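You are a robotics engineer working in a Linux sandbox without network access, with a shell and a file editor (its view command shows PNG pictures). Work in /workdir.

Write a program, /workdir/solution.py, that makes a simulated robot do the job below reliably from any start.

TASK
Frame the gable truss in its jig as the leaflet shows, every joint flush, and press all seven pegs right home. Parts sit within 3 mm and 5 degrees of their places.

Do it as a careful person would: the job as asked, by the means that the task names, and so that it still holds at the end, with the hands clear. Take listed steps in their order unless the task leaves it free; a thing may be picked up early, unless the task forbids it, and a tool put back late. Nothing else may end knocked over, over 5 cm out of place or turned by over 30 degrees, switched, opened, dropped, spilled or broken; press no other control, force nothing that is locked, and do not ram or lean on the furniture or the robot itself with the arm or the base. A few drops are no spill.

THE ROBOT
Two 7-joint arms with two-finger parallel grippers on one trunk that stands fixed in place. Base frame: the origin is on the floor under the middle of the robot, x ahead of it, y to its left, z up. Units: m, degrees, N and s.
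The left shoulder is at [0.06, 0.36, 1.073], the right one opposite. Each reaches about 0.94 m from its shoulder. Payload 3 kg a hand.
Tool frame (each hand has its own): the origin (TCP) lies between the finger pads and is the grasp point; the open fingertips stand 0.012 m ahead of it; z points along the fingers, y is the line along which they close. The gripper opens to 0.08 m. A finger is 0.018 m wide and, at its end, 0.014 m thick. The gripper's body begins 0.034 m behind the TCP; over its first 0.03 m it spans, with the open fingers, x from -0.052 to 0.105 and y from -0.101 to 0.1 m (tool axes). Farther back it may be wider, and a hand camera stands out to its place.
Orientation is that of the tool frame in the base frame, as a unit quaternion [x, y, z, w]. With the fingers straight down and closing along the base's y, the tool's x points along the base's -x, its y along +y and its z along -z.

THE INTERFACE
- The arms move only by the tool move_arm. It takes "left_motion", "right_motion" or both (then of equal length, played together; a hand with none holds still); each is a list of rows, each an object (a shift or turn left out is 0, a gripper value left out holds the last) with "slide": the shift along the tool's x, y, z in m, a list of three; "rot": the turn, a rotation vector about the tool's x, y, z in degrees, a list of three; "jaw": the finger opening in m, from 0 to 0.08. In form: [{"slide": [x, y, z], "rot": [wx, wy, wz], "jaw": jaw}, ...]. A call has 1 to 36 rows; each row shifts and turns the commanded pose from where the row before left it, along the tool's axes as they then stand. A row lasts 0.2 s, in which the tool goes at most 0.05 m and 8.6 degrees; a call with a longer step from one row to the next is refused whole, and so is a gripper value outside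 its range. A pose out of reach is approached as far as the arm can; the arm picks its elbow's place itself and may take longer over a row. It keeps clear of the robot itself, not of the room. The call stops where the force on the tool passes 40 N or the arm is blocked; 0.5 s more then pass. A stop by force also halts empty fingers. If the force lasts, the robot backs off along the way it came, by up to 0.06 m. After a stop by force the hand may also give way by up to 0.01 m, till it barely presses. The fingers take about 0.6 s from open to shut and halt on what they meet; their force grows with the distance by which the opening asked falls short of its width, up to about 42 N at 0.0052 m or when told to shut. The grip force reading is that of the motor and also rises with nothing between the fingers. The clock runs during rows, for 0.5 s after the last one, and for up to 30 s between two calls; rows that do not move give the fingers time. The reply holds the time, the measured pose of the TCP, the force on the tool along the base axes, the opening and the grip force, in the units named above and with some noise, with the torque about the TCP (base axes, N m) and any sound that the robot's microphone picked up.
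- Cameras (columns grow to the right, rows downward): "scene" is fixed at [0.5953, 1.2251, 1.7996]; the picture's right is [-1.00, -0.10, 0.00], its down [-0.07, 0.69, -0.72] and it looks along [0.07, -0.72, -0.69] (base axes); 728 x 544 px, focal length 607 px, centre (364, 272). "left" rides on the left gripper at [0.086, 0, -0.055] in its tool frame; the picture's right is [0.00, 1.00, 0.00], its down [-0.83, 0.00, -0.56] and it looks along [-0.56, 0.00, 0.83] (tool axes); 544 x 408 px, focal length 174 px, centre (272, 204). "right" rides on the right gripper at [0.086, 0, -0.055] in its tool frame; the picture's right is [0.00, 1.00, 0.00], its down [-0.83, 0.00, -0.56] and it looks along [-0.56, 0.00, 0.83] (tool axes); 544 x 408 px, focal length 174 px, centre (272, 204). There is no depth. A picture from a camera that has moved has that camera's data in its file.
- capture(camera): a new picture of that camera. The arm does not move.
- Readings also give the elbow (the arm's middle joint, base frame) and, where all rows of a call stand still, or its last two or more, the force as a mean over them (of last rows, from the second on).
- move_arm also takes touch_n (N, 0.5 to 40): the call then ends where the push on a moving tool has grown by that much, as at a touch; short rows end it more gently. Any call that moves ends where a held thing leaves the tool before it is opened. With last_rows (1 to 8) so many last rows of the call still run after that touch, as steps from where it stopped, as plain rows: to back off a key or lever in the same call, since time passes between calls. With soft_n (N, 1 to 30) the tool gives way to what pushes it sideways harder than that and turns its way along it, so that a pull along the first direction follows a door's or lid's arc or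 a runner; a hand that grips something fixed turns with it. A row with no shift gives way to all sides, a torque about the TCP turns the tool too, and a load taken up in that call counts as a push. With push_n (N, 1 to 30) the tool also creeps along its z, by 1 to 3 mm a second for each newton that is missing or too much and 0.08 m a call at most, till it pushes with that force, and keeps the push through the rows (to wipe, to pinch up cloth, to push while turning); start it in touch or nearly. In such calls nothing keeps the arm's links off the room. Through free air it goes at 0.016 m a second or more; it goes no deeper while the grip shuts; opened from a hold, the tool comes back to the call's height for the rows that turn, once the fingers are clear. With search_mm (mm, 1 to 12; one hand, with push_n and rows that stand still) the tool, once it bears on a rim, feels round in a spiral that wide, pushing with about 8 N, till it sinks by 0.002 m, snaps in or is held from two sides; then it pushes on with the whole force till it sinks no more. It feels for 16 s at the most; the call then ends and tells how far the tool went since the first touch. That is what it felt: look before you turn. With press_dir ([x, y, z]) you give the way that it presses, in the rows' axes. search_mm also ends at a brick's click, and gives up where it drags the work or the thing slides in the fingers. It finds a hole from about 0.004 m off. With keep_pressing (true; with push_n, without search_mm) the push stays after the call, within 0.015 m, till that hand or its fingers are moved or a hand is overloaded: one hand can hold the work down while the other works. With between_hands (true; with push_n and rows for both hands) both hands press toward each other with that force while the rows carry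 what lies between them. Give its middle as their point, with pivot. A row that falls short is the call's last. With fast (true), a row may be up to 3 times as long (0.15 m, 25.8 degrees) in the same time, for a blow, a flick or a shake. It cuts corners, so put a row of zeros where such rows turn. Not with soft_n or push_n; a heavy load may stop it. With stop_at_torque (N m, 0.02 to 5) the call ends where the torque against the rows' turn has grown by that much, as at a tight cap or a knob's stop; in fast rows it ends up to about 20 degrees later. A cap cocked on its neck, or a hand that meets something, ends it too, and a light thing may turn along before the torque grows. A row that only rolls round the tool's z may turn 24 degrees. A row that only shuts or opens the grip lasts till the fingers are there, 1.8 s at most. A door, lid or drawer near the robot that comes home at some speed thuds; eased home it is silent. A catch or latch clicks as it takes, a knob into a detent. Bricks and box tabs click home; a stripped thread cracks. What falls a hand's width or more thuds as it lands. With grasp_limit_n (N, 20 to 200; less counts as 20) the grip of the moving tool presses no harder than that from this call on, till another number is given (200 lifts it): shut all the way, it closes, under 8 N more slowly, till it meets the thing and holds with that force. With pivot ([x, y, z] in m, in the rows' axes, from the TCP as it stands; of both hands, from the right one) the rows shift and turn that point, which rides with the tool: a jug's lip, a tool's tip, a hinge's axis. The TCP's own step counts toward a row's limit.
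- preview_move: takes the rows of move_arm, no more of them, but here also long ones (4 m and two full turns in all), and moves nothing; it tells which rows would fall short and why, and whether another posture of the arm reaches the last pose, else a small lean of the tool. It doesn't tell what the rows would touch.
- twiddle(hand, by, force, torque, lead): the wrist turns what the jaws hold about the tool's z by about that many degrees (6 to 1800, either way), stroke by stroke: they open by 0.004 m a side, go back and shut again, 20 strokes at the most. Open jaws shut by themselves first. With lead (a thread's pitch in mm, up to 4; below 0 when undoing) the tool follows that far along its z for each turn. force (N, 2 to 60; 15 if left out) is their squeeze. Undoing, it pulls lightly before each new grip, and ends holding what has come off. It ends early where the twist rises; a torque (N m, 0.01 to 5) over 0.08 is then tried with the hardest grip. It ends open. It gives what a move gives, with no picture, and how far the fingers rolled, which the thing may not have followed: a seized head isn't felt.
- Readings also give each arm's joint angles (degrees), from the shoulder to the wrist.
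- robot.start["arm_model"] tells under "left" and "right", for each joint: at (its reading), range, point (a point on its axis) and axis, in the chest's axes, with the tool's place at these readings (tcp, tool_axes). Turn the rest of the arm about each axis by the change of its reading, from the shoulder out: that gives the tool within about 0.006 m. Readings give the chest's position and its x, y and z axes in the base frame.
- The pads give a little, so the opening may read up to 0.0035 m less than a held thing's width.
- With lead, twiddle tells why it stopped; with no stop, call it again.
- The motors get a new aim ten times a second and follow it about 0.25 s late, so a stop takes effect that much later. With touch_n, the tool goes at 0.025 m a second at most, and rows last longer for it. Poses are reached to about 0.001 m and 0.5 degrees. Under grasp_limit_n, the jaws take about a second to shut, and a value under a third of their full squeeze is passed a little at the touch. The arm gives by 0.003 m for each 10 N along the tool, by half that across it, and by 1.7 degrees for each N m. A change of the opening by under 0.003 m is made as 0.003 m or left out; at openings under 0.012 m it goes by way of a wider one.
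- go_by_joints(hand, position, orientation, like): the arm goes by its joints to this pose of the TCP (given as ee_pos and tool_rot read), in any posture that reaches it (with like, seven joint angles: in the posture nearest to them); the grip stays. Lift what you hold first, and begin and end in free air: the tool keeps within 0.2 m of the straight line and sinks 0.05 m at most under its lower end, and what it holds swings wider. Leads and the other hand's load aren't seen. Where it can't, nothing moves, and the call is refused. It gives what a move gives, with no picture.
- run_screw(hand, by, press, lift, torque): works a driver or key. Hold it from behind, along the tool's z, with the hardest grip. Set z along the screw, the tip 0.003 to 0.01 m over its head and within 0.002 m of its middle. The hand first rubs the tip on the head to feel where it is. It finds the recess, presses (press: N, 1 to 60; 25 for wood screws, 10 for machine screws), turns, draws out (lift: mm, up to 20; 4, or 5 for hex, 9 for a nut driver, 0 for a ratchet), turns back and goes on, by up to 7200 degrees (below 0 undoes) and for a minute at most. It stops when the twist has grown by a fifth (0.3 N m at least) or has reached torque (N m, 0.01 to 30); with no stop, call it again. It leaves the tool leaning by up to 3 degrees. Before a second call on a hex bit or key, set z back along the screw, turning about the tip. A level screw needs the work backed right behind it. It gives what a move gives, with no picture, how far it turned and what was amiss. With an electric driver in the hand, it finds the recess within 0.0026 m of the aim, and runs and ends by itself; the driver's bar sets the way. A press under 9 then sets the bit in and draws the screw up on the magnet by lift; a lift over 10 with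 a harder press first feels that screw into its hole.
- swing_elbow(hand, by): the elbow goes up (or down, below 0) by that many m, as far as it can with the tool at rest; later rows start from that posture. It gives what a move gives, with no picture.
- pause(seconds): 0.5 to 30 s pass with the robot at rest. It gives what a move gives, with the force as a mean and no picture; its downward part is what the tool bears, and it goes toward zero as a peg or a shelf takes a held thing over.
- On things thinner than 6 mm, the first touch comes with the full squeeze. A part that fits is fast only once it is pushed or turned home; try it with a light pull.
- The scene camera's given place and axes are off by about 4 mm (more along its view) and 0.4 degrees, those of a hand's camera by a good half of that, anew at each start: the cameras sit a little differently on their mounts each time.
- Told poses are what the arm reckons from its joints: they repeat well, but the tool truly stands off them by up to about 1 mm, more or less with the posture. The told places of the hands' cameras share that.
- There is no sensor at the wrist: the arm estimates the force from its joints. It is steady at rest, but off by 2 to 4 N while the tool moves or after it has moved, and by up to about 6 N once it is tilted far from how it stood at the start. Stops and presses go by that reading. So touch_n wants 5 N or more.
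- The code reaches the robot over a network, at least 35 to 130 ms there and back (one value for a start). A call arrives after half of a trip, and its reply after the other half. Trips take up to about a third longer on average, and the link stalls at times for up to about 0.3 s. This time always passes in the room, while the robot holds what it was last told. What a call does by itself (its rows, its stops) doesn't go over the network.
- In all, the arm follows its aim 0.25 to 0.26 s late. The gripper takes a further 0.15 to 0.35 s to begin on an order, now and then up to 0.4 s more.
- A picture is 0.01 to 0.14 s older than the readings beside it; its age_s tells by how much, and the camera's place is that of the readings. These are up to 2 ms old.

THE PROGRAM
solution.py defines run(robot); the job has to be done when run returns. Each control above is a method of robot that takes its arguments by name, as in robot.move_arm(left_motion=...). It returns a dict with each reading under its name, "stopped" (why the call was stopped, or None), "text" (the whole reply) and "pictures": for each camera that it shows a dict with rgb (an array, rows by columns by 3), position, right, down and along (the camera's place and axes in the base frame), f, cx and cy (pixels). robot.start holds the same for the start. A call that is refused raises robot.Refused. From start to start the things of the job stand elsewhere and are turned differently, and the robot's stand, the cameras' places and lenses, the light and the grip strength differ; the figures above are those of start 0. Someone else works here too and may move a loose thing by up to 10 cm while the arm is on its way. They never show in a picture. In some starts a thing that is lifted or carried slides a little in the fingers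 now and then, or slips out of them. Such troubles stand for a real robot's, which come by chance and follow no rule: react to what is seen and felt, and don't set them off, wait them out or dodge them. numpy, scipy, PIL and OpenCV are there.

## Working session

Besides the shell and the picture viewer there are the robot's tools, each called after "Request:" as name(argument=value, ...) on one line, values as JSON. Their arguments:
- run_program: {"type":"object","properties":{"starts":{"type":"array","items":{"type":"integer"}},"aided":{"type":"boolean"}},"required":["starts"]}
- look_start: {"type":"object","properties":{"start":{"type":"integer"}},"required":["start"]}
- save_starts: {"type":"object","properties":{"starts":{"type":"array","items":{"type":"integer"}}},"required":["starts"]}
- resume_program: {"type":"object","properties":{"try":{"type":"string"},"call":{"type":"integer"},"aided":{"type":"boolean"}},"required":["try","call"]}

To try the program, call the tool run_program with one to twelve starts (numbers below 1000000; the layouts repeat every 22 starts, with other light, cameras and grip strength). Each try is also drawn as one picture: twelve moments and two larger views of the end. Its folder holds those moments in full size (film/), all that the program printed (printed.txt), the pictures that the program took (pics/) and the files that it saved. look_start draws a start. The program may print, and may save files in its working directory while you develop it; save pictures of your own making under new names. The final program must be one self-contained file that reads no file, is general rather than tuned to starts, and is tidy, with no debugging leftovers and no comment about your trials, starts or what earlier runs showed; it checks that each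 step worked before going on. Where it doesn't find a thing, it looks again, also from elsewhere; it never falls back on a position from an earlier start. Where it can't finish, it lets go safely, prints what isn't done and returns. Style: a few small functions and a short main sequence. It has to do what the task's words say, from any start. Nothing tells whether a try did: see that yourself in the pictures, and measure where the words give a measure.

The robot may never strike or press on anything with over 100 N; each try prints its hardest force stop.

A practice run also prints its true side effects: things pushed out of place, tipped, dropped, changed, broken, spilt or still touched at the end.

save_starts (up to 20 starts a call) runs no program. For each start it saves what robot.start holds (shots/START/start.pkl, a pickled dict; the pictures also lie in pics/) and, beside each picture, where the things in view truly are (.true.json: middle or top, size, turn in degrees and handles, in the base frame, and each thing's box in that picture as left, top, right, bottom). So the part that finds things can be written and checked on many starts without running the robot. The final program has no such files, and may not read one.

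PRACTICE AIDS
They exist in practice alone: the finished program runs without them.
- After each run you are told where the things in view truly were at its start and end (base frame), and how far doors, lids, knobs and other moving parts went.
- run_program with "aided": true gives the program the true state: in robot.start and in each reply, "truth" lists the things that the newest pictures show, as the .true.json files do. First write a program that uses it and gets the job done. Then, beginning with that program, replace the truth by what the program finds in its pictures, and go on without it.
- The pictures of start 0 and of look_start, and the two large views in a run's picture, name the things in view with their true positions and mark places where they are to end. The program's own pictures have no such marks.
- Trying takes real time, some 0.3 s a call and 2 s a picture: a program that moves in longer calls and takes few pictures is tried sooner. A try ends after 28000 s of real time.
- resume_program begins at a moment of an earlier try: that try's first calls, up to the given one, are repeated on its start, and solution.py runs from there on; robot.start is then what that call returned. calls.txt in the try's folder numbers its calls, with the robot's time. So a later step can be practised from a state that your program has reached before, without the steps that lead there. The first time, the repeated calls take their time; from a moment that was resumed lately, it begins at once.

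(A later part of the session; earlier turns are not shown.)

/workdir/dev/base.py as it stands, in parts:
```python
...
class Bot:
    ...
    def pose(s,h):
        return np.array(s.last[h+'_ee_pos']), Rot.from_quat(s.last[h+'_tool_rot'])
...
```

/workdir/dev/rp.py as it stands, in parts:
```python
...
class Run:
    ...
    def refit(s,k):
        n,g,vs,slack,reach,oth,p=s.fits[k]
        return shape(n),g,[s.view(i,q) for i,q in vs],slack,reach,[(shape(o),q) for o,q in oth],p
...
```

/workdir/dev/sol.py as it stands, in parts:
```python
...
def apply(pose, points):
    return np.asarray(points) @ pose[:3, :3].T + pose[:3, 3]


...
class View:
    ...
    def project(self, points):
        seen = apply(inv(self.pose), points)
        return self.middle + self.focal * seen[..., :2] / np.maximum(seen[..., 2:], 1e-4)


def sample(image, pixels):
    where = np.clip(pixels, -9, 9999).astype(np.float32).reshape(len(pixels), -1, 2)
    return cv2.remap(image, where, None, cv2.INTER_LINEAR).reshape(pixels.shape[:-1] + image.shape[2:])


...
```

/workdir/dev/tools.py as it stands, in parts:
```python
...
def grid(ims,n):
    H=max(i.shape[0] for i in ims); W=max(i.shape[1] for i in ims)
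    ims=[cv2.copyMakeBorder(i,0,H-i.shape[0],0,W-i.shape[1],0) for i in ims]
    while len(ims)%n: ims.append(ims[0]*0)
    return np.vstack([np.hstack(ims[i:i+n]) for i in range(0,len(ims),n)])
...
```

```bash
cd /workdir/dev; cat src/d_frame.py; cat build.sh dbg.py lg.sh
```

```text
# ---------------------------------------------------------------- the bench

class Bench:
    """The two arms, and where the timbers are known to lie."""

    def __init__(self, robot):
        self.robot = robot
        self.arms = [Arm(robot, "left"), Arm(robot, "right")]
        self.poses = {}

    def others(self, but=None):
        return [(timber, pose) for timber, pose in self.poses.items() if timber is not but]

    def use(self, arm):
        for other in self.arms:
            if other is not arm:
                other.park()
        return arm

    def look(self, arm):
        """A hand camera's view, set right on whatever it shows of the jig's lines."""
        view = arm.capture()
        jig, share = fit(JIG, HOME, [view], (1, 1, 1, 0.15, 0.15, 0.15), 3, self.others())
        if share > 0.5:
            view.pose = inv(jig) @ view.pose
        arm.trust(view)
        return view

    def refit(self, thing, view, slack, reach, shape=None):
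        """Update a thing's pose from a view. Returns whether it was there."""
        pose, share = fit(shape or thing, self.poses[thing], [view], slack, reach, self.others(thing))
        if share > 0.55:
            self.poses[thing] = pose
        return share > 0.55

    def overview(self):
        view = View(self.robot.capture(camera="scene")["pictures"]["scene"], self.arms[0].base)
        jig, share = fit(JIG, HOME, [view], (15, 15, 8, 0.5, 0.5, 0.5), 7, self.others())
        if share > 0.4:
            view.pose = inv(jig) @ view.pose
        return view

    def survey(self, spots, height=0.2):
        views = []
        for spot in spots:
            arm = self.use(min(self.arms, key=lambda a: abs(apply(a.base, a.shoulder)[1] - spot[1])))
            arm.travel(arm.viewpoint(spot, height, lean=-10), OPEN)
            views.append(self.look(arm))
        return views

    def clashes(self, points, things):
        """Whether any of the points lies in the bench, the jig or one of the things."""
        return ((points[:, 2] < floor_under(points)).any()
                or any(shape.holds(apply(inv(pose), points)).any() for shape, pose in things + [(JIG, HOME)]))


def floor_under(points):
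    return np.where((abs(points[..., :2] - JIG.centre[:2, 3]) < JIG.outline[0][2]).all(-1), 0, BENCH)


def measure_bench(bench):
    """Find the jig, calibrate both hand cameras on it, and find the timbers."""
    pictures = bench.robot.start["pictures"]
    jig = find_jig([View(p, jaw=None if name == "scene" else OPEN) for name, p in pictures.items()])
    if jig is None:
        for arm in bench.arms:
            arm.park()
        jig = find_jig([bench.overview()] + [arm.capture() for arm in bench.arms])
    if jig is None:
        raise Trouble("the jig is not in sight")
    views = []
    for arm in bench.arms:
        arm.base = inv(frame(jig[:3, 3], bearing(jig[:3, 0]) * Z))
    for arm, side in zip(bench.arms[::-1], (-1, 1)):
        views += bench.survey([(0, 0.5 * side)])
        views += bench.use(arm).calibrate()[:1]
    views.append(bench.overview())
    for timber in sorted(TIMBERS, key=lambda t: -norm(t.high - t.low)):
        pose, share = find_timber(timber, views, bench.others())
        if share > 0.6:
            bench.poses[timber] = pose


# ---------------------------------------------------------------- framing

CARRY_HEIGHT = 0.066        # a carried timber's underside passes over the truss and the pegs


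def grips(timber, lifted):
    """Ways to hold a timber, as (cost, tool pose in the timber's frame). To slide it, any hold will do."""
    leeway, cants = (0.045, [0]) if lifted else (0.2, [0, -8, 8])
    high = THICK - 0.01 - timber.centre[2, 3]
    spots = [(0, 0, 0)] + [(shift, 0, high) for shift in timber.shifts if 0 < abs(shift) <= leeway]
    return [(5 * (spot[0] / leeway) ** 2 + abs(lean) / 10 + abs(cant),
             timber.centre @ pointing_down(spot, flip, lean) @ frame(turn=cant * X))
            for spot in spots for flip in (0, 180) for lean in range(-24, 31, 6) for cant in cants]


def finger_room(bench, thing, pose, grip):
    """How much wider than the thing the fingers can open there; 0 if the hand does not fit."""
    things = bench.others(thing) + [(thing, pose)]
    return next((gap for gap in (0.016, 0.006)
                 if not bench.clashes(apply(pose @ grip, hand_points(thing.width + gap)), things)), 0)


def effort(bench, arm, thing, pose, grip):
    """The arm's strain in and above this grip; infinite if the hand does not fit."""
    strain = max(arm.strain(pose @ grip), arm.strain(raised(pose @ grip, 0.07)))
    return strain if strain < np.inf and finger_room(bench, thing, pose, grip) else np.inf


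def lies_free(bench, timber, pose, margin):
    """Whether the timber would lie on one level there, on the bench and clear of the others."""
    points = apply(pose, timber.table[::3, :3] / 1000 * [1, 1, 0])
    around = np.vstack([points + d for d in lattice((-margin, margin), (-margin, margin), [0.005, 0.025])])
    return (np.ptp(floor_under(points)) == 0 and points[:, 0].min() > BENCH_FRONT
            and not bench.clashes(around, bench.others(timber)))


def resting_places(bench, timber):
    """Free places on and round the board where a timber can wait for another grip."""
    spots = [((0.17, y, 0), yaw) for y in (-0.28, -0.2, 0.2, 0.28) for yaw in range(0, 360, 30)]
    spots += [((-0.14, y, BENCH), yaw) for y in (-0.3, -0.2, 0, 0.2) for yaw in (90, -90)]
    spots += [((0.08, y, BENCH), yaw) for y in (-0.42, 0.42) for yaw in (0, 180)]
    poses = [raised(frame(spot, yaw * Z), timber.centre[2, 3]) @ inv(timber.centre) for spot, yaw in spots]
    return [pose for pose in poses if lies_free(bench, timber, pose, 0.01)]


def sliding_places(bench, timber):
    """Places nearer the robot to which a timber can be slid in a straight line."""
    start = bench.poses[timber]
    for yaw in range(90, 271, 15):
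        way = [frame(frame(turn=yaw * Z)[:3, 0] * d) @ start for d in np.arange(0.02, 0.15, 0.02)]
        yield from list(itertools.takewhile(lambda pose: lies_free(bench, timber, pose, 0.005), way))[1::2]


def plan_carry(bench, timber):
    """The next move toward the timber's place: (arm, grip, where it ends, whether it is lifted).

    Works back from the place: one carry, a carry by way of a resting place, or a slide before either.
    """
    def best_from(pose):
        best = (np.inf, None)
        for cost, move in moves:
            if cost < best[0]:
                best = min(best, (cost + effort(bench, move[0], timber, pose, move[1]), move), key=lambda m: m[0])
        return best

    moves = []
    for places, lifted in ((None, True), (resting_places, True), (sliding_places, False)):
        goals = [(4 + 2 * best_from(p)[0], p) for p in places(bench, timber)] if places else [(0, HOME)]
        goals = sorted((g for g in goals if g[0] < np.inf), key=lambda g: g[0])
        for arm, (cost, grip) in itertools.product(bench.arms, grips(timber, lifted)):
            ends = ((cost + onward + effort(bench, arm, timber, goal, grip), goal) for onward, goal in goals)
            for total, goal in itertools.islice((end for end in ends if end[0] < np.inf), 3):
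                moves.append((total + abs(arm.posture(goal @ grip)[1]) / 300, (arm, grip, goal, lifted)))
        moves.sort(key=lambda m: m[0])
        cost, move = best_from(bench.poses[timber])
        if cost < 6:
            break
    if move is None:
        raise Trouble("no hand can take the %s where it lies" % timber.name)
    return move


def offset(timber, pose, goal=HOME):
    """How far a timber's worst point is from the goal: sideways, and in height."""
    points = timber.table[:, :3] / 1000
    gaps = apply(pose, points) - apply(goal, points)
    return norm(gaps[:, :2], axis=1).max(), abs(gaps[:, 2]).max()


def seek_timber(bench, timber):
    """Look for a timber near where it was last seen, then over the whole bench."""
    last = bench.poses.pop(timber, None)
    rounds = [[(0, y) for y in (-0.5, -0.2, 0.2, 0.5)], [(0.15, y) for y in (0.6, 0.35, 0, -0.35, -0.6)]]
    if last is not None:
        spot = (last @ timber.centre)[:2, 3]
        rounds.insert(0, [spot - (0.05, 0.06), spot - (0.05, -0.06)])
    for spots in rounds:
        views = bench.survey(spots)
        pose, share = max((find_timber(timber, views, bench.others(), floor) for floor in (BENCH, 0)),
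                          key=lambda f: f[1])
        if share > 0.6:
            bench.poses[timber] = pose
            return
    raise Trouble("the %s is not in sight" % timber.name)


def grasp_timber(bench, arm, timber, grip):
    """Close the fingers on the timber. Returns whether they hold it as planned."""
    gap = finger_room(bench, timber, bench.poses[timber], grip)
    bench.use(arm).travel(raised(bench.poses[timber] @ grip, 0.06), timber.width + gap)
    if not bench.refit(timber, bench.look(arm), (8, 8, 2, 1, 1, 3), 11):
        return False
    tool = bench.poses[timber] @ grip
    arm.move(raised(tool, THICK + 0.017 - timber.centre[2, 3]))
    if not arm.move(tool, step=0.005, touch_n=10) and bench.refit(timber, bench.look(arm), (3, 3, 1, 0.5, 0.5, 1), 7):
        if arm.close_on(timber.width):
            return True
        arm.set_jaw(timber.width + gap)
    return False


def slide_timber(bench, arm, timber, grip, goal):
    way = (goal - bench.poses[timber]) @ timber.centre
    arm.move(frame(way[:3, 3] * [1, 1, 0]) @ arm.tool, step=0.012)
    bench.poses[timber] = arm.tool @ inv(grip)
    return True


def lower_timber(bench, arm, timber, grip, goal):
    """Carry the held timber over its goal and ease it down, measuring it in the fingers on the way."""
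    arm.move(raised(arm.tool, 0.02), step=0.01)
    height = 0.05
    arm.travel(raised(goal @ grip, height), height=CARRY_HEIGHT + grip[2, 3], step=0.03)
    for _ in range(10):
        bench.poses[timber] = arm.tool @ inv(grip)
        if not arm.holds(timber.width):
            return False
        bench.refit(timber, bench.look(arm), (6, 1, 4, 0.7, 4, 1), 16)
        grip = inv(bench.poses[timber]) @ arm.tool
        far_off = max(offset(timber, bench.poses[timber], raised(goal, height))) > 0.006
        arm.move(raised(goal @ grip, height), step=0.005)
        if far_off:
            continue
        if height > 0.03:
            if not arm.move(raised(goal @ grip, 0.023), step=0.005, touch_n=8):
                height = 0.023
                continue
        else:
            arm.move(raised(goal @ grip, -0.008), step=0.003, touch_n=12)
        bench.poses[timber] = arm.tool @ inv(grip)
        if (arm.tool - goal @ grip)[2, 3] < 0.004:
            return True
        arm.move(raised(goal @ grip, height), step=0.01)
    return False


def place_timber(bench, timber):
    for _ in range(8):
        if timber not in bench.poses:
            seek_timber(bench, timber)
        arm, grip, goal, lifted = plan_carry(bench, timber)
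        bring = lower_timber if lifted else slide_timber
        down = grasp_timber(bench, arm, timber, grip) and bring(bench, arm, timber, grip, goal)
        arm.set_jaw(max(arm.jaw, timber.width + 0.006))
        arm.move(raised(arm.tool, 0.08), step=0.02)
        if not (down and bench.refit(timber, bench.look(arm), (3, 3, 3, 1, 1, 1), 5)):
            seek_timber(bench, timber)
        elif np.less(offset(timber, bench.poses[timber]), (0.0028, 0.004)).all():
            return
    raise Trouble("the %s would not go into its place" % timber.name)
#!/bin/bash
# build.sh [dev file ...]: joins src/*.py into sol.py; solution.py = sol.py + dev files
cd /workdir/dev; python3 - "$@" <<'P'
import glob,sys
s='\n\n'.join(open(f).read() for f in sorted(glob.glob('src/*.py')))
open('sol.py','w').write(s)
open('../solution.py','w').write(s+''.join('\n\n'+open(f).read() for f in sys.argv[1:]))
P
import pickle as _pk, sys as _sys, time as _time
np.set_printoptions(precision=1, suppress=True, linewidth=200)
_LOG=open('log.txt','w'); _N=[0]; _FITS=[]; _VIEWS={}
def _log(*a): print(*a,file=_LOG,flush=True)
def _ps(T,C=HOME): return '%s %s'%((T@C)[:3,3]*1000,np.array2string(turn_of(T),precision=2))
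class _Robot:
    def __init__(s,r): s.r=r; s.start=r.start; s.Refused=r.Refused
    def __getattr__(s,n):
        def call(**k):
            out=getattr(s.r,n)(**k); _N[0]+=1
            if n=='capture': out['pictures'][k['camera']]['id']=_N[0]
            if 'truth' in out: _Robot.truth=out['truth']
            return out
        return call
_vi=View.__init__
def _vinit(s,picture,base=HOME,mount=HOME,jaw=None):
    _vi(s,picture,base,mount,jaw); s.id=picture.get('id',-len(_VIEWS)-1); _VIEWS[s.id]=({k:v for k,v in picture.items() if k!='rgb'},jaw)
View.__init__=_vinit
_fit=fit
def fit(shape,guess,views,slack,reach,others=()):
    p,sh=_fit(shape,guess,views,slack,reach,others); who=_sys._getframe(1).f_code.co_name
    nm=lambda s:'stub' if s is STANDING_PEG else getattr(s,'name',type(s).__name__)
    if not who.startswith(('<','find')):
        _FITS.append((nm(shape),guess,[(v.id,v.pose) for v in views],slack,reach,[(nm(o),q) for o,q in others],p))
        d=inv(guess@shape.centre)@p@shape.centre
        if who!='look' or sh<.6: _log('   fit#%d'%(len(_FITS)-1),who,nm(shape),[v.id for v in views],'%.2f'%sh,'d',_ps(d),'' if shape is JIG else 'at %s %s'%(((p@shape.centre)-shape.centre)[:3,3]*1000,np.array2string(turn_of(p),precision=2)))
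    return p,sh
_send=Arm.send
_KEYS=('time','left_','right_','chest','left joints','right joints')
def _asend(s,rows,**o):
    r=_send(s,rows,**o); e=(s.told()-s.aim)[:3,3]*1000
    extra=[l for l in s.reading['text'].split('\n') if not l.startswith(_KEYS)]
    _log(_N[0],s.side[0],_sys._getframe(2).f_code.co_name,s.tool[:3,3]*1000,'w%.1f'%(s.width*1000),'F',s.reading[s.side+'_wrist_force'],{k:v for k,v in o.items() if k!='press_dir'} or '',('LAG %s %s'%(e,s.reading[s.side+'_joint angles'])) if norm(e)>2.5 else '',(r or '').replace('the force on the tool ','').split(';')[0].split('(the')[0].replace('stopped in','STOP'),[x for x in extra if not (r and r in x) and 'stops so far' not in x] or '')
    _snap(Bench.me)
    return r
Arm.send=_asend
def _trace(name,show):
    f=globals().get(name)
    if f is None: return
    def g(*a,**k):
        out=f(*a,**k); _log('>>',name,show(a,out)); _snap(Bench.me); return out
    globals()[name]=g
_trace('find_timber',lambda a,o:(a[0].name,[v.id for v in a[1]],round(float(o[1]),2),o[0] is not None and _ps(o[0],a[0].centre)))
_trace('plan_carry',lambda a,o:(a[1].name,o[0].side,_ps(inv(a[1].centre)@o[1]),_ps(o[2]),o[3]))
_trace('place_timber',lambda a,o:(a[1].name,np.array(offset(a[1],a[0].poses[a[1]]))*1000))
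_trace('plan_peg',lambda a,o:(o[0].side,'lean %d'%round(-np.degrees(np.arcsin(o[1][2,0]))),_ps(o[2]),_ps(o[3])))
_trace('find_standing_pegs',lambda a,o:([v.id for v in a[0]],[p[:3,3]*1000 for p in o]))
_trace('press_peg',lambda a,o:o)
_SNAP={}
def _snap(b):
    nm=lambda t:t.name
    _SNAP[_N[0]]=([{k:getattr(a,k) for k in ('base','mount','shift','twist','aim','jaw')} for a in b.arms],{nm(t):p for t,p in b.poses.items()})
_bi=Bench.__init__
def _binit(s,r): _bi(s,r); Bench.me=s
Bench.__init__=_binit
_run=run
def run(robot):
    t=_time.time()
    try: _run(_Robot(robot))
    finally:
        _pk.dump((_FITS,_VIEWS,[(a.base,a.mount) for a in Bench.me.arms],_SNAP),open('fits.pkl','wb')); print('real s',int(_time.time()-t))
#!/bin/bash
# lg.sh run [from to]: condensed log
f=$(ls -d /workdir/runs/$(printf %03d $1)_*)/log.txt
if [ -n "$2" ]; then awk -v a=$2 -v b=$3 '/^[0-9]+ /{n=$1} n>=a&&n<=b' $f | grep -v "look Jig" | sed 's/  */ /g; s/(\(left\|right\) hand): //; s/changed by as much as was asked//' | cut -c1-190
else grep -E ">>|limit|left the|blocked|LAG|heard|\] 0\.[0-6]|reach" $f | grep -v "look Jig" | sed 's/  */ /g; s/(\(left\|right\) hand): //; s/changed by as much as was asked//' | cut -c1-190; fi
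```

```bash
cd /workdir/dev; ls; ls ../runs; cat rp.py; cat sh.py; cat mkres.py; cat ed.py; cat tools.py | head -80
```

```text
base.py
build.sh
dbg.py
ed.py
ex1.py
ex2.py
fitjig.py
fitjig19.py
jigfit.npy
jigfit19.npy
jigs.json
lg.sh
mkres.py
p1.py
p2.py
res.py
rp.py
sh.py
sheet.py
sheet0.png
sheet1.png
sheet2.png
sheet3.png
sol.py
src
t1.py
t2.py
t3.py
t4.py
t5.py
t6.py
t7.py
t8.py
t9.py
tools.py
v.png
v2.png
002_start1
004_start0
005_start12
006_start19
007_start19
008_start19
009_start19
010_start19
011_start19
012_start19
013_start19
# replay helpers
import pickle,glob,cv2,numpy as np
from PIL import Image
import sol
from sol import *
from tools import grid
np.set_printoptions(precision=1,suppress=True,linewidth=180)
def shape(n): return {**{t.name:t for t in TIMBERS},'Jig':JIG,'peg':Peg(),'stub':STANDING_PEG}[n]
class Run:
    def __init__(s,name):
        s.dir=glob.glob('/workdir/runs/%03d_*'%name)[0]
        s.fits,s.views,s.arms=pickle.load(open(s.dir+'/fits.pkl','rb'))[:3]
        s.poses={}
        fs=sorted((f for f in glob.glob(s.dir+'/pics/*.png') if '/000_' not in f),key=lambda f:int(f.split('/')[-1].split('_')[0]))
        ids=sorted(i for i in s.views if i>0); s.files=dict(zip(ids[::-1],fs[::-1]))
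        for f in s.fits:
            for i,p in f[2]:
                s.poses[i]=inv(f[6])@p if f[0]=='Jig' else p
    def view(s,i,pose=None):
        f=s.files[i]; pic,jaw=s.views[i]
        pic=dict(pic,rgb=np.array(Image.open(f).convert('RGB')))
        b,m=s.arms['right' in f] if 'scene' not in f else (s.arms[0][0],HOME)
        v=View(pic,b,m,jaw); v.id=i
        if pose is not None: v.pose=pose
        elif i in s.poses: v.pose=s.poses[i]
        return v
    def refit(s,k):
        n,g,vs,slack,reach,oth,p=s.fits[k]
        return shape(n),g,[s.view(i,q) for i,q in vs],slack,reach,[(shape(o),q) for o,q in oth],p
def overlay(v,items,others=(),sc=2,reach=2,crop=True,m=25):
    im=cv2.resize(np.uint8(v.rgb[:,:,::-1]),None,fx=sc,fy=sc,interpolation=cv2.INTER_CUBIC); allp=[]
    for sh,pose in items:
        pts,pix,nrm,found,kinds=match(v,sh,pose,reach,others)
        if not len(pts): continue
        q=v.project(apply(pose,pts)); allp.append(q)
        for a,b,f in zip(q,pix,found):
            c=(0,255,0) if f and norm(a-b)<1.3 else (0,0,255) if not f else (255,0,255)
            cv2.circle(im,tuple(np.int32((a+.5)*sc)),1,c,-1)
    if crop and allp:
        q=np.vstack(allp); lo=np.maximum(0,np.int32((q.min(0)-m)*sc)); hi=np.int32((q.max(0)+m)*sc); im=im[lo[1]:hi[1],lo[0]:hi[0]].copy()
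    cv2.putText(im,str(v.id),(3,14),0,.5,(255,255,255),2); cv2.putText(im,str(v.id),(3,14),0,.5,(0,0,0),1)
    return im
def showfits(run,ks,out='/tmp/o.png',sc=2,n=3,guess=False):
    ims=[]
    for k in ks:
        sh,g,vs,slack,reach,oth,p=run.refit(k); q,share=fit(sh,g,vs,slack,reach,oth)
        print(k,getattr(sh,'name',''),'%.2f'%share,(q@sh.centre-sh.centre)[:3,3]*1000,turn_of(q))
        ims+=[overlay(v,[(sh,g if guess else q)],oth,sc) for v in vs]
    cv2.imwrite(out,grid(ims,n))
if __name__=='__main__':
    import sys
    showfits(Run(int(sys.argv[1])),[int(a) for a in sys.argv[2:]])
import sys
from rp import *
r=Run(int(sys.argv[1])); crop=sys.argv[2]=='c'; ids=[int(a) for a in sys.argv[3:]] or sorted(r.files)
ims=[]
for i in ids:
    im=cv2.imread(r.files[i])
    if crop: im=cv2.resize(im[130:345,172:372],None,fx=2,fy=2,interpolation=cv2.INTER_CUBIC)
    else: im=cv2.resize(im,(544,408))
    cv2.putText(im,str(i),(3,14),0,.5,(255,255,255),2); cv2.putText(im,str(i),(3,14),0,.5,(0,0,0),1); ims.append(im)
cv2.imwrite('/tmp/o.png',grid(ims,4 if crop else 3))
# mkres.py run call : writes res.py that restores the program's state at that call
import sys,pickle,glob,base64
d=glob.glob('/workdir/runs/%03d_*'%int(sys.argv[1]))[0]; n=int(sys.argv[2])
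S=pickle.load(open(d+'/fits.pkl','rb'))[3]; k=max(i for i in S if i<=n); print(d,k)
open('res.py','w').write(f'''import base64 as _b64
_STATE=_pk.loads(_b64.b64decode({base64.b64encode(pickle.dumps(S[k]))!r}))
def measure_bench(bench):
    _N[0]={n}
    for a,d in zip(bench.arms,_STATE[0]): a.__dict__.update(d)
    if 'left_ee_pos' not in bench.robot.start:
        for a in bench.arms: a.send([{{}}])
    by={{t.name:t for t in TIMBERS+list(globals().get('PEGS',[]))}}
    bench.poses={{by[n]:p for n,p in _STATE[1].items() if n in by}}
_pt=place_timber
def place_timber(b,t):
    if t not in b.poses or max(offset(t,b.poses[t]))>.004: _pt(b,t)
''')
def sub(f,*pairs):
    f='/workdir/dev/'+f; s=open(f).read()
    for a,b in zip(pairs[::2],pairs[1::2]):
        assert s.count(a)==1,(s.count(a),a)
        s=s.replace(a,b)
    open(f,'w').write(s)
def between(f,a,b,new):
    f='/workdir/dev/'+f; s=open(f).read(); i=s.index(a); j=s.index(b,i+1) if b else len(s)
    open(f,'w').write(s[:i]+new+s[j:])
import numpy as np, cv2, pickle, json, glob
from scipy.spatial.transform import Rotation as Rot
def proj(p,X):
    d=np.asarray(X)-p['position']; z=d@p['along']
    return np.stack([p['cx']+p['f']*(d@p['right'])/z-0.5,p['cy']+p['f']*(d@p['down'])/z-0.5],-1),z
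def ortho(p,z,c,size,res,yaw=0):
    # picture: up = +x(local), left = +y(local); size=(sx,sy)
    h,w=int(size[0]/res),int(size[1]/res)
    a=(h/2-np.arange(h)-.5)*res; b=(w/2-np.arange(w)-.5)*res
    A,B=np.meshgrid(a,b,indexing='ij'); t=np.radians(yaw)
    X=np.stack([c[0]+A*np.cos(t)-B*np.sin(t),c[1]+A*np.sin(t)+B*np.cos(t),A*0+z],-1)
    uv,zz=proj(p,X); uv[zz<0]=-10
    return cv2.remap(np.ascontiguousarray(p['rgb'][:,:,::-1]),uv[...,0].astype('f'),uv[...,1].astype('f'),cv2.INTER_CUBIC)
def start(s): return pickle.load(open(f'/workdir/shots/{s}/start.pkl','rb'))
def shots(run):
    out=[]
    for f in sorted(glob.glob(f'/workdir/runs/{run}/shot*.pkl')):
        r=pickle.load(open(f,'rb')); h=f.split('_')[-1][:-4]; p=dict(r['pictures'][h]); p['hand']=h; p['r']=r
        out.append(p)
    return out
def grid(ims,n):
    H=max(i.shape[0] for i in ims); W=max(i.shape[1] for i in ims)
    ims=[cv2.copyMakeBorder(i,0,H-i.shape[0],0,W-i.shape[1],0) for i in ims]
    while len(ims)%n: ims.append(ims[0]*0)
    return np.vstack([np.hstack(ims[i:i+n]) for i in range(0,len(ims),n)])
def gn(res,x,scale,nprior=0,it=4,eps=1e-3):
    x=np.array(x,float)
    r=res(x); J=np.stack([(res(x+eps*e)-r)/eps for e in np.eye(len(x))],1); d=np.zeros(len(x))
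    for _ in range(it):
        w=1/(1+((r+J@d)/scale)**2)
        if nprior: w[-nprior:]=1
        d=-np.linalg.solve(J.T@(J*w[:,None])+1e-6*np.eye(len(x)),J.T@(w*r))
    return x+d,r+J@d
```

```bash
cd /workdir/dev; ./lg.sh 13 | head -100; ls ../runs/013*/; ls ../runs/013*/pics | head
```

```text
>> find_standing_pegs ([202, 204], [array([ 109.8, -598.5, -4.8]), array([ 133.1, -563.7, -4.8]), array([ 61.7, -516.5, -5. ]), array([ 97.3, -540.1, -5. ]), array([ 74.1, -574.9, -4.6]), ar
>> plan_peg ('right', 'lean 0', '[ 38.5 -551.4 -4.7] [ 0. 0. -3.59]', '[ 0. -260. 17.] [ 0. 0. 23.4]')
>> plan_peg ('left', 'lean 0', '[ -0.4 -261.9 16.4] [ 0. 0. -39.2]', '[ 0. 260. 17.] [0. 0. 4.66]')
238 l press [ -1.1 259. 73.8] w0.0 F [-3.9, -1.1, 12.0] LAG [ 0.6 -0.2 3.9] [-12.8, 28.4, 7.8, 120.1, -7.9, 31.0, 5.9] 
239 l press [ -1.7 259.3 70.4] w0.0 F [-3.8, -1.1, 10.5] LAG [0.4 0.2 3.5] [-12.9, 28.8, 7.8, 120.1, -7.9, 30.6, 5.9] ['heard: snap']
240 l press [ -1.9 259.1 69.4] w0.0 F [-3.0, -3.2, 14.9] LAG [ 0.7 -0. 5.5] [-12.8, 29.0, 7.7, 120.1, -8.0, 30.3, 5.9] 
241 l press [ -1.6 259.1 69.4] w0.0 F [-4.7, -3.3, 21.7] LAG [1.3 0.3 8.5] [-12.8, 29.0, 7.7, 120.1, -8.0, 30.2, 5.9] 
>> press_peg True
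>> plan_peg ('right', 'lean 0', '[ 61.7 -516.5 -5. ] [ 0. 0. -0.36]', '[ 0. -260. 17.] [ 0. 0. 23.4]')
>> plan_peg ('left', 'lean 0', '[ -0.9 -261.6 16.4] [ 0. 0. -39.2]', '[118.1 102.5 17. ] [ 0. 0. -8.93]')
277 l press [117.3 101.7 75.1] w0.0 F [-5.4, -0.1, 12.2] LAG [0.7 0.6 4.8] [-3.2, 46.5, 14.6, 88.5, -15.7, 45.1, 9.3] 
278 l press [117.2 101.7 74.4] w0.0 F [-4.9, 0.3, 15.0] LAG [1.1 0.5 7.1] [-3.2, 46.5, 14.5, 88.6, -15.7, 44.9, 9.4] 
279 l press [116.7 101.5 70.2] w0.0 F [-2.6, 2.3, 13.8] LAG [1. 0.2 5.9] [-3.2, 46.9, 14.4, 88.7, -15.8, 44.5, 9.5] ['heard: snap']
280 l press [116.7 101.5 70.2] w0.0 F [-5.1, 2.9, 19.2] LAG [ 1.1 -0.2 8.9] [-3.1, 46.9, 14.4, 88.6, -15.8, 44.5, 9.5] 
>> press_peg True
>> plan_peg ('right', 'lean 0', '[ 74.1 -574.9 -4.6] [ 0. 0. -5.42]', '[ 0. -260. 17.] [ 0. 0. 23.4]')
>> plan_peg ('left', 'lean 6', '[ -2. -263. 15.6] [ 0. 0. -39.33]', '[184.1 14.5 17. ] [ 0. 0. -14.49]')
326 l press [183. 15.5 75.7] w0.0 F [-3.9, 0.5, 11.8] LAG [0.6 0.3 4.9] [4.0, 59.9, 15.9, 65.5, -18.3, 48.8, 8.3] 
327 l press [183.3 15.2 75. ] w0.0 F [-3.2, 1.8, 13.8] LAG [ 1.3 -0.1 7.2] [4.1, 60.0, 15.8, 65.5, -18.3, 48.5, 8.4] 
328 l press [182.8 15.3 74.4] w0.0 F [-5.1, 1.0, 17.6] LAG [ 1.1 -0.2 9.6] [4.0, 60.0, 15.8, 65.7, -18.3, 48.2, 8.4] 
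329 l press [182.8 15.3 74.3] w0.0 F [-7.0, 1.4, 20.9] LAG [ 1.6 -0.3 12.5] [4.0, 60.0, 15.8, 65.7, -18.3, 48.1, 8.4] 
330 l press [181.4 16. 70.4] w0.0 F [-2.1, -0.9, 0.2] STOP row 3 passed its limit at 40 N ['heard: snap']
332 l press [181.7 15.4 70.2] w0.0 F [-6.4, 0.4, 13.3] LAG [ 0.3 -0.3 2.9] [4.0, 59.9, 15.6, 66.5, -18.3, 47.2, 8.5] 
>> press_peg True
>> plan_peg ('right', 'lean 0', '[ 97.3 -540.1 -5. ] [ 0. 0. -2.33]', '[ 0. 0. 17.] [ 0. 0. 41.29]')
351 r press_peg [-0.5 1.1 78.8] w0.0 F [-0.3, -0.2, 5.4] {'touch_n': 8} LAG [-0.2 0.6 2.8] [50.4, 62.8, -16.0, 57.2, 15.5, 62.9, -5.7] 
352 r press [ 0. 1.1 76.5] w0.0 F [-0.2, -0.4, 5.8] LAG [0.3 0.6 3.5] [50.3, 63.1, -16.0, 57.0, 15.5, 62.8, -5.7] 
353 r press [ 0.3 1.1 76. ] w0.0 F [-0.7, -0.7, 9.7] LAG [0.6 0.6 6. ] [50.3, 63.1, -15.9, 57.0, 15.5, 62.6, -5.8] 
354 r press [ 0.6 1.2 75.4] w0.0 F [-1.0, -0.8, 12.4] LAG [1. 0.7 8.4] [50.3, 63.2, -15.9, 57.0, 15.5, 62.5, -5.8] 
355 r press [ 0.9 1.6 74.9] w0.0 F [-2.1, -1.0, 17.0] LAG [ 1.3 1.2 10.9] [50.2, 63.3, -15.8, 56.9, 15.5, 62.3, -5.8] 
356 r press [ 1. 1.6 74.7] w0.0 F [-4.6, -2.7, 20.6] LAG [ 1.7 1.3 13.7] [50.2, 63.4, -15.8, 56.7, 15.5, 62.4, -5.8] 
357 r press [ 0.4 1.2 70.4] w0.0 F [-4.0, -2.3, 19.2] LAG [ 1.6 1.2 12.4] [50.2, 63.7, -15.7, 57.0, 15.5, 62.0, -5.8] ['heard: snap']
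>> press_peg True
>> plan_peg ('right', 'lean 0', '[ 109.8 -598.5 -4.8] [ 0. 0. -7.08]', '[ 0. -260. 17.] [ 0. 0. 23.4]')
>> plan_peg ('left', 'lean 6', '[ -2.1 -262.6 15.5] [ 0. 0. -39.31]', '[184.1 -14.5 17. ] [ 0. 0. -31.5]')
394 l press [183.8 -15.9 74.4] w0.0 F [-4.3, -0.1, 8.8] LAG [ 0.7 -0.1 3.6] [5.0, 65.9, 20.4, 54.8, -20.1, 57.3, -8.2] 
395 l press [183.3 -15.5 70.9] w0.0 F [-3.2, -1.0, 8.6] LAG [0.6 0.2 3.1] [5.0, 66.1, 20.3, 55.0, -20.2, 56.9, -8.1] ['heard: snap']
396 l press [183.5 -15.1 70.4] w0.0 F [-2.9, -0.5, 13.0] LAG [1.1 0.5 5.6] [5.0, 66.1, 20.3, 55.1, -20.2, 56.7, -8.1] 
397 l press [183.5 -15.4 70.2] w0.0 F [-4.5, 0.4, 17.6] LAG [1.3 0.1 8.4] [5.0, 66.1, 20.2, 55.2, -20.2, 56.6, -8.1] 
>> press_peg True
>> plan_peg ('right', 'lean 12', '[ 133.1 -563.7 -4.8] [ 0. 0. -4.09]', '[ 118.1 -102.5 17. ] [ 0. 0. 30.3]')
 fit#74 refit right rafter [410] 0.52 d [ 4. 0.8 -0.5] [-0.01 -0.01 -0.29] at [ 1.3 0.3 -1.6] [-0.08 0.1 -0.26]
 fit#77 refit right rafter [414] 0.57 d [ 3.5 1.2 -0.3] [-0.01 -0.01 -0.28] at [ 0.7 0.1 -1.4] [-0.08 0.1 -0.25]
 fit#80 refit right rafter [418] 0.45 d [ 1. -0.4 -0. ] [-0. 0.01 -0.01] at [ 1.7 0.7 -1.4] [-0.08 0.1 -0.25]
 fit#83 refit right rafter [422] 0.64 d [ 1.3 -0.5 -0.6] [0.01 0.02 0.05] at [ 1.9 0.9 -2. ] [-0.09 0.12 -0.2 ]
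433 r press [ 116.6 -103.4 77.3] w0.0 F [-1.9, -0.9, 5.3] LAG [0.4 0.3 2.6] [40.7, 63.3, -17.5, 60.3, 20.0, 48.1, -7.9] 
434 r press [ 116.7 -103.7 76.2] w0.0 F [-2.7, -0.9, 9.4] LAG [0.6 0.1 4.5] [40.7, 63.4, -17.4, 60.3, 20.1, 47.9, -7.9] 
435 r press [ 116.6 -103.7 75.7] w0.0 F [-2.1, -1.1, 13.2] LAG [0.8 0.2 7. ] [40.7, 63.3, -17.4, 60.6, 20.1, 47.6, -8.0] 
436 r press [ 116.8 -103.5 75.4] w0.0 F [-3.8, -2.0, 16.4] LAG [1.1 0.5 9.7] [40.7, 63.4, -17.4, 60.6, 20.1, 47.5, -8.0] 
437 r press [ 116.4 -103.5 74.2] w0.0 F [-2.7, -2.0, 18.9] LAG [ 1.1 0.7 11.5] [40.7, 63.4, -17.3, 60.8, 20.1, 47.1, -8.0] 
438 r press [ 116. -103.1 71.9] w0.0 F [-2.4, -2.0, 15.4] LAG [ 1. 1.3 12.2] [40.7, 63.5, -17.2, 60.8, 20.1, 46.9, -8.0] 
439 r press [ 115.8 -103.2 70.3] w0.0 F [-5.8, -2.9, 21.6] LAG [ 1. 1.5 13.6] [40.7, 63.6, -17.1, 60.9, 20.1, 46.6, -8.1] ['heard: snap']
>> press_peg True
>> plan_peg ('right', 'lean 0', '[ 168.1 -587.6 -4.3] [ 0. 0. -5.71]', '[ 0. -260. 17.] [ 0. 0. 23.4]')
463 r press [ 0.4 -260.1 75.4] w0.0 F [-1.6, -0.5, 12.0] LAG [ 0. -0. 4.2] [42.1, 37.6, -20.0, 105.3, 17.9, 42.2, -11.1] 
464 r press [ 0.2 -260.2 74.7] w0.0 F [-3.3, -1.3, 16.6] LAG [-0.1 -0.2 6.5] [42.0, 37.7, -19.9, 105.3, 18.0, 42.1, -11.1] 
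465 r press [ 0.2 -260.6 71. ] w0.0 F [-4.3, -2.8, 15.6] LAG [ 0.2 -0.5 5.8] [41.9, 38.1, -19.8, 105.3, 18.1, 41.8, -11.2] ['heard: snap']
>> press_peg True
calls.txt
film
film.png
fits.pkl
log.txt
pics
printed.txt
solution.py
236_right.json
236_right.png
238_right.json
238_right.png
240_right.json
240_right.png
243_right.json
243_right.png
250_right.json
250_right.png
```

```bash
cd /workdir/dev; cat > t10.py <<'E'
from rp import *
import sys
def orth(v,pose,t,sc=6):
    # picture along timber axis (x right), centre at hold
    a=np.arange(-50,20,1/sc); b=np.arange(20,-20,-1/sc)
    A,B=np.meshgrid(a,b); P=np.dstack([A,B,0*A+38-t.centre[2,3]*1000])/1000
    im=sample(v.rgb,v.project(apply(pose@t.centre,P)))[:,:,::-1].astype(np.uint8).copy()
    for x in range(-50,20,10): cv2.line(im,((x+50)*sc,0),((x+50)*sc,10),(0,0,0)); cv2.putText(im,str(x),((x+50)*sc-10,22),0,.4,(0,0,0))
    cv2.putText(im,'%s %d'%(t.name,v.id),(3,230),0,.5,(0,0,255))
    return im
ims=[]
for run in (9,5,4):
  try: r=Run(run)
  except Exception as e: print(e); continue
  seen={}
  for k,f in enumerate(r.fits):
    if 'strut' in f[0] or 'rafter' in f[0]:
        seen[f[0]]=seen.get(f[0],0)+1
        if seen[f[0]] in (1,):
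            sh,g,vs,slack,reach,oth,p=r.refit(k); ims.append(orth(vs[0],p,sh))
cv2.imwrite('/tmp/o.png',grid(ims,4))
E
python3 t10.py
```

```text
[Errno 2] No such file or directory: '/workdir/runs/005_start12/fits.pkl'
[Errno 2] No such file or directory: '/workdir/runs/004_start0/fits.pkl'
```

View /tmp/o.png

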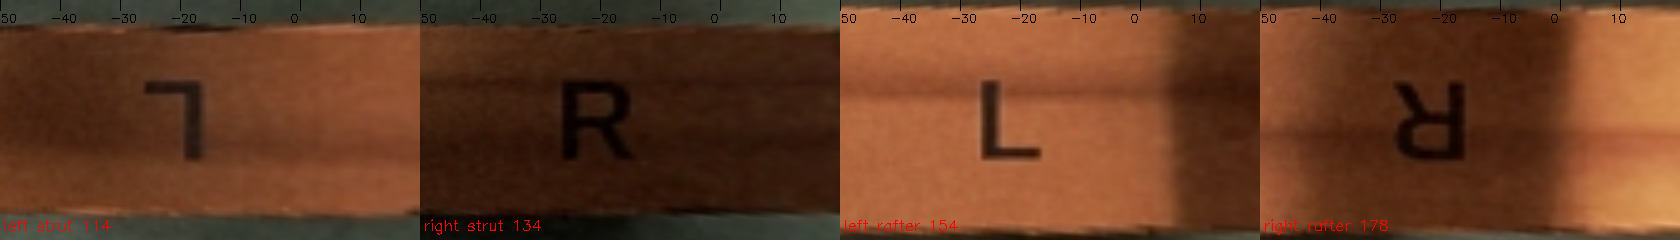

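```bash
cd /workdir/dev; ls ../runs/002_start1 ../runs/004_start0 ../runs/005_start12 | head -80; ls ../runs/004_start0/pics | wc -l; ls ../runs/005_start12/pics | wc -l; cat t7.py | head -40
```

```text
../runs/002_start1:
pics

../runs/004_start0:
calls.txt
film
film.png
pics
printed.txt
shot000_left.pkl
shot001_scene.pkl
solution.py

../runs/005_start12:
calls.txt
film
film.png
pics
printed.txt
shot000_left.pkl
shot001_left.pkl
shot002_left.pkl
shot003_left.pkl
shot004_left.pkl
shot005_left.pkl
shot006_left.pkl
shot007_left.pkl
shot008_left.pkl
shot009_left.pkl
shot010_left.pkl
shot011_left.pkl
shot012_left.pkl
shot013_left.pkl
shot014_left.pkl
shot015_left.pkl
shot016_left.pkl
shot017_left.pkl
shot018_left.pkl
shot019_left.pkl
shot020_left.pkl
shot021_left.pkl
shot022_left.pkl
shot023_left.pkl
shot024_left.pkl
shot025_left.pkl
shot026_left.pkl
shot027_left.pkl
shot028_left.pkl
shot029_left.pkl
shot030_left.pkl
shot031_left.pkl
shot032_left.pkl
shot033_left.pkl
shot034_left.pkl
shot035_left.pkl
shot036_left.pkl
shot037_left.pkl
shot038_left.pkl
shot039_left.pkl
shot040_right.pkl
shot041_right.pkl
shot042_right.pkl
shot043_right.pkl
shot044_right.pkl
shot045_right.pkl
shot046_right.pkl
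shot047_right.pkl
shot048_right.pkl
shot049_right.pkl
shot050_right.pkl
shot051_right.pkl
shot052_right.pkl
shot053_right.pkl
shot054_scene.pkl
solution.py
10
116
from rp import *
import time
r=Run(8)
for ids in [(3,5,14,16,23),(3,5,14,16),(3,14)]:
  vs=[r.view(i) for i in ids]; oth=[]
  for t in sorted(TIMBERS, key=lambda t: -norm(t.high - t.low)):
    t0=time.time(); p,s=find_timber(t,vs,oth); print(t.name,'%.2f'%s,p is not None and (p@t.centre)[:3,3]*1000,round(time.time()-t0,1))
    if s>.45: oth.append((t,p))
```

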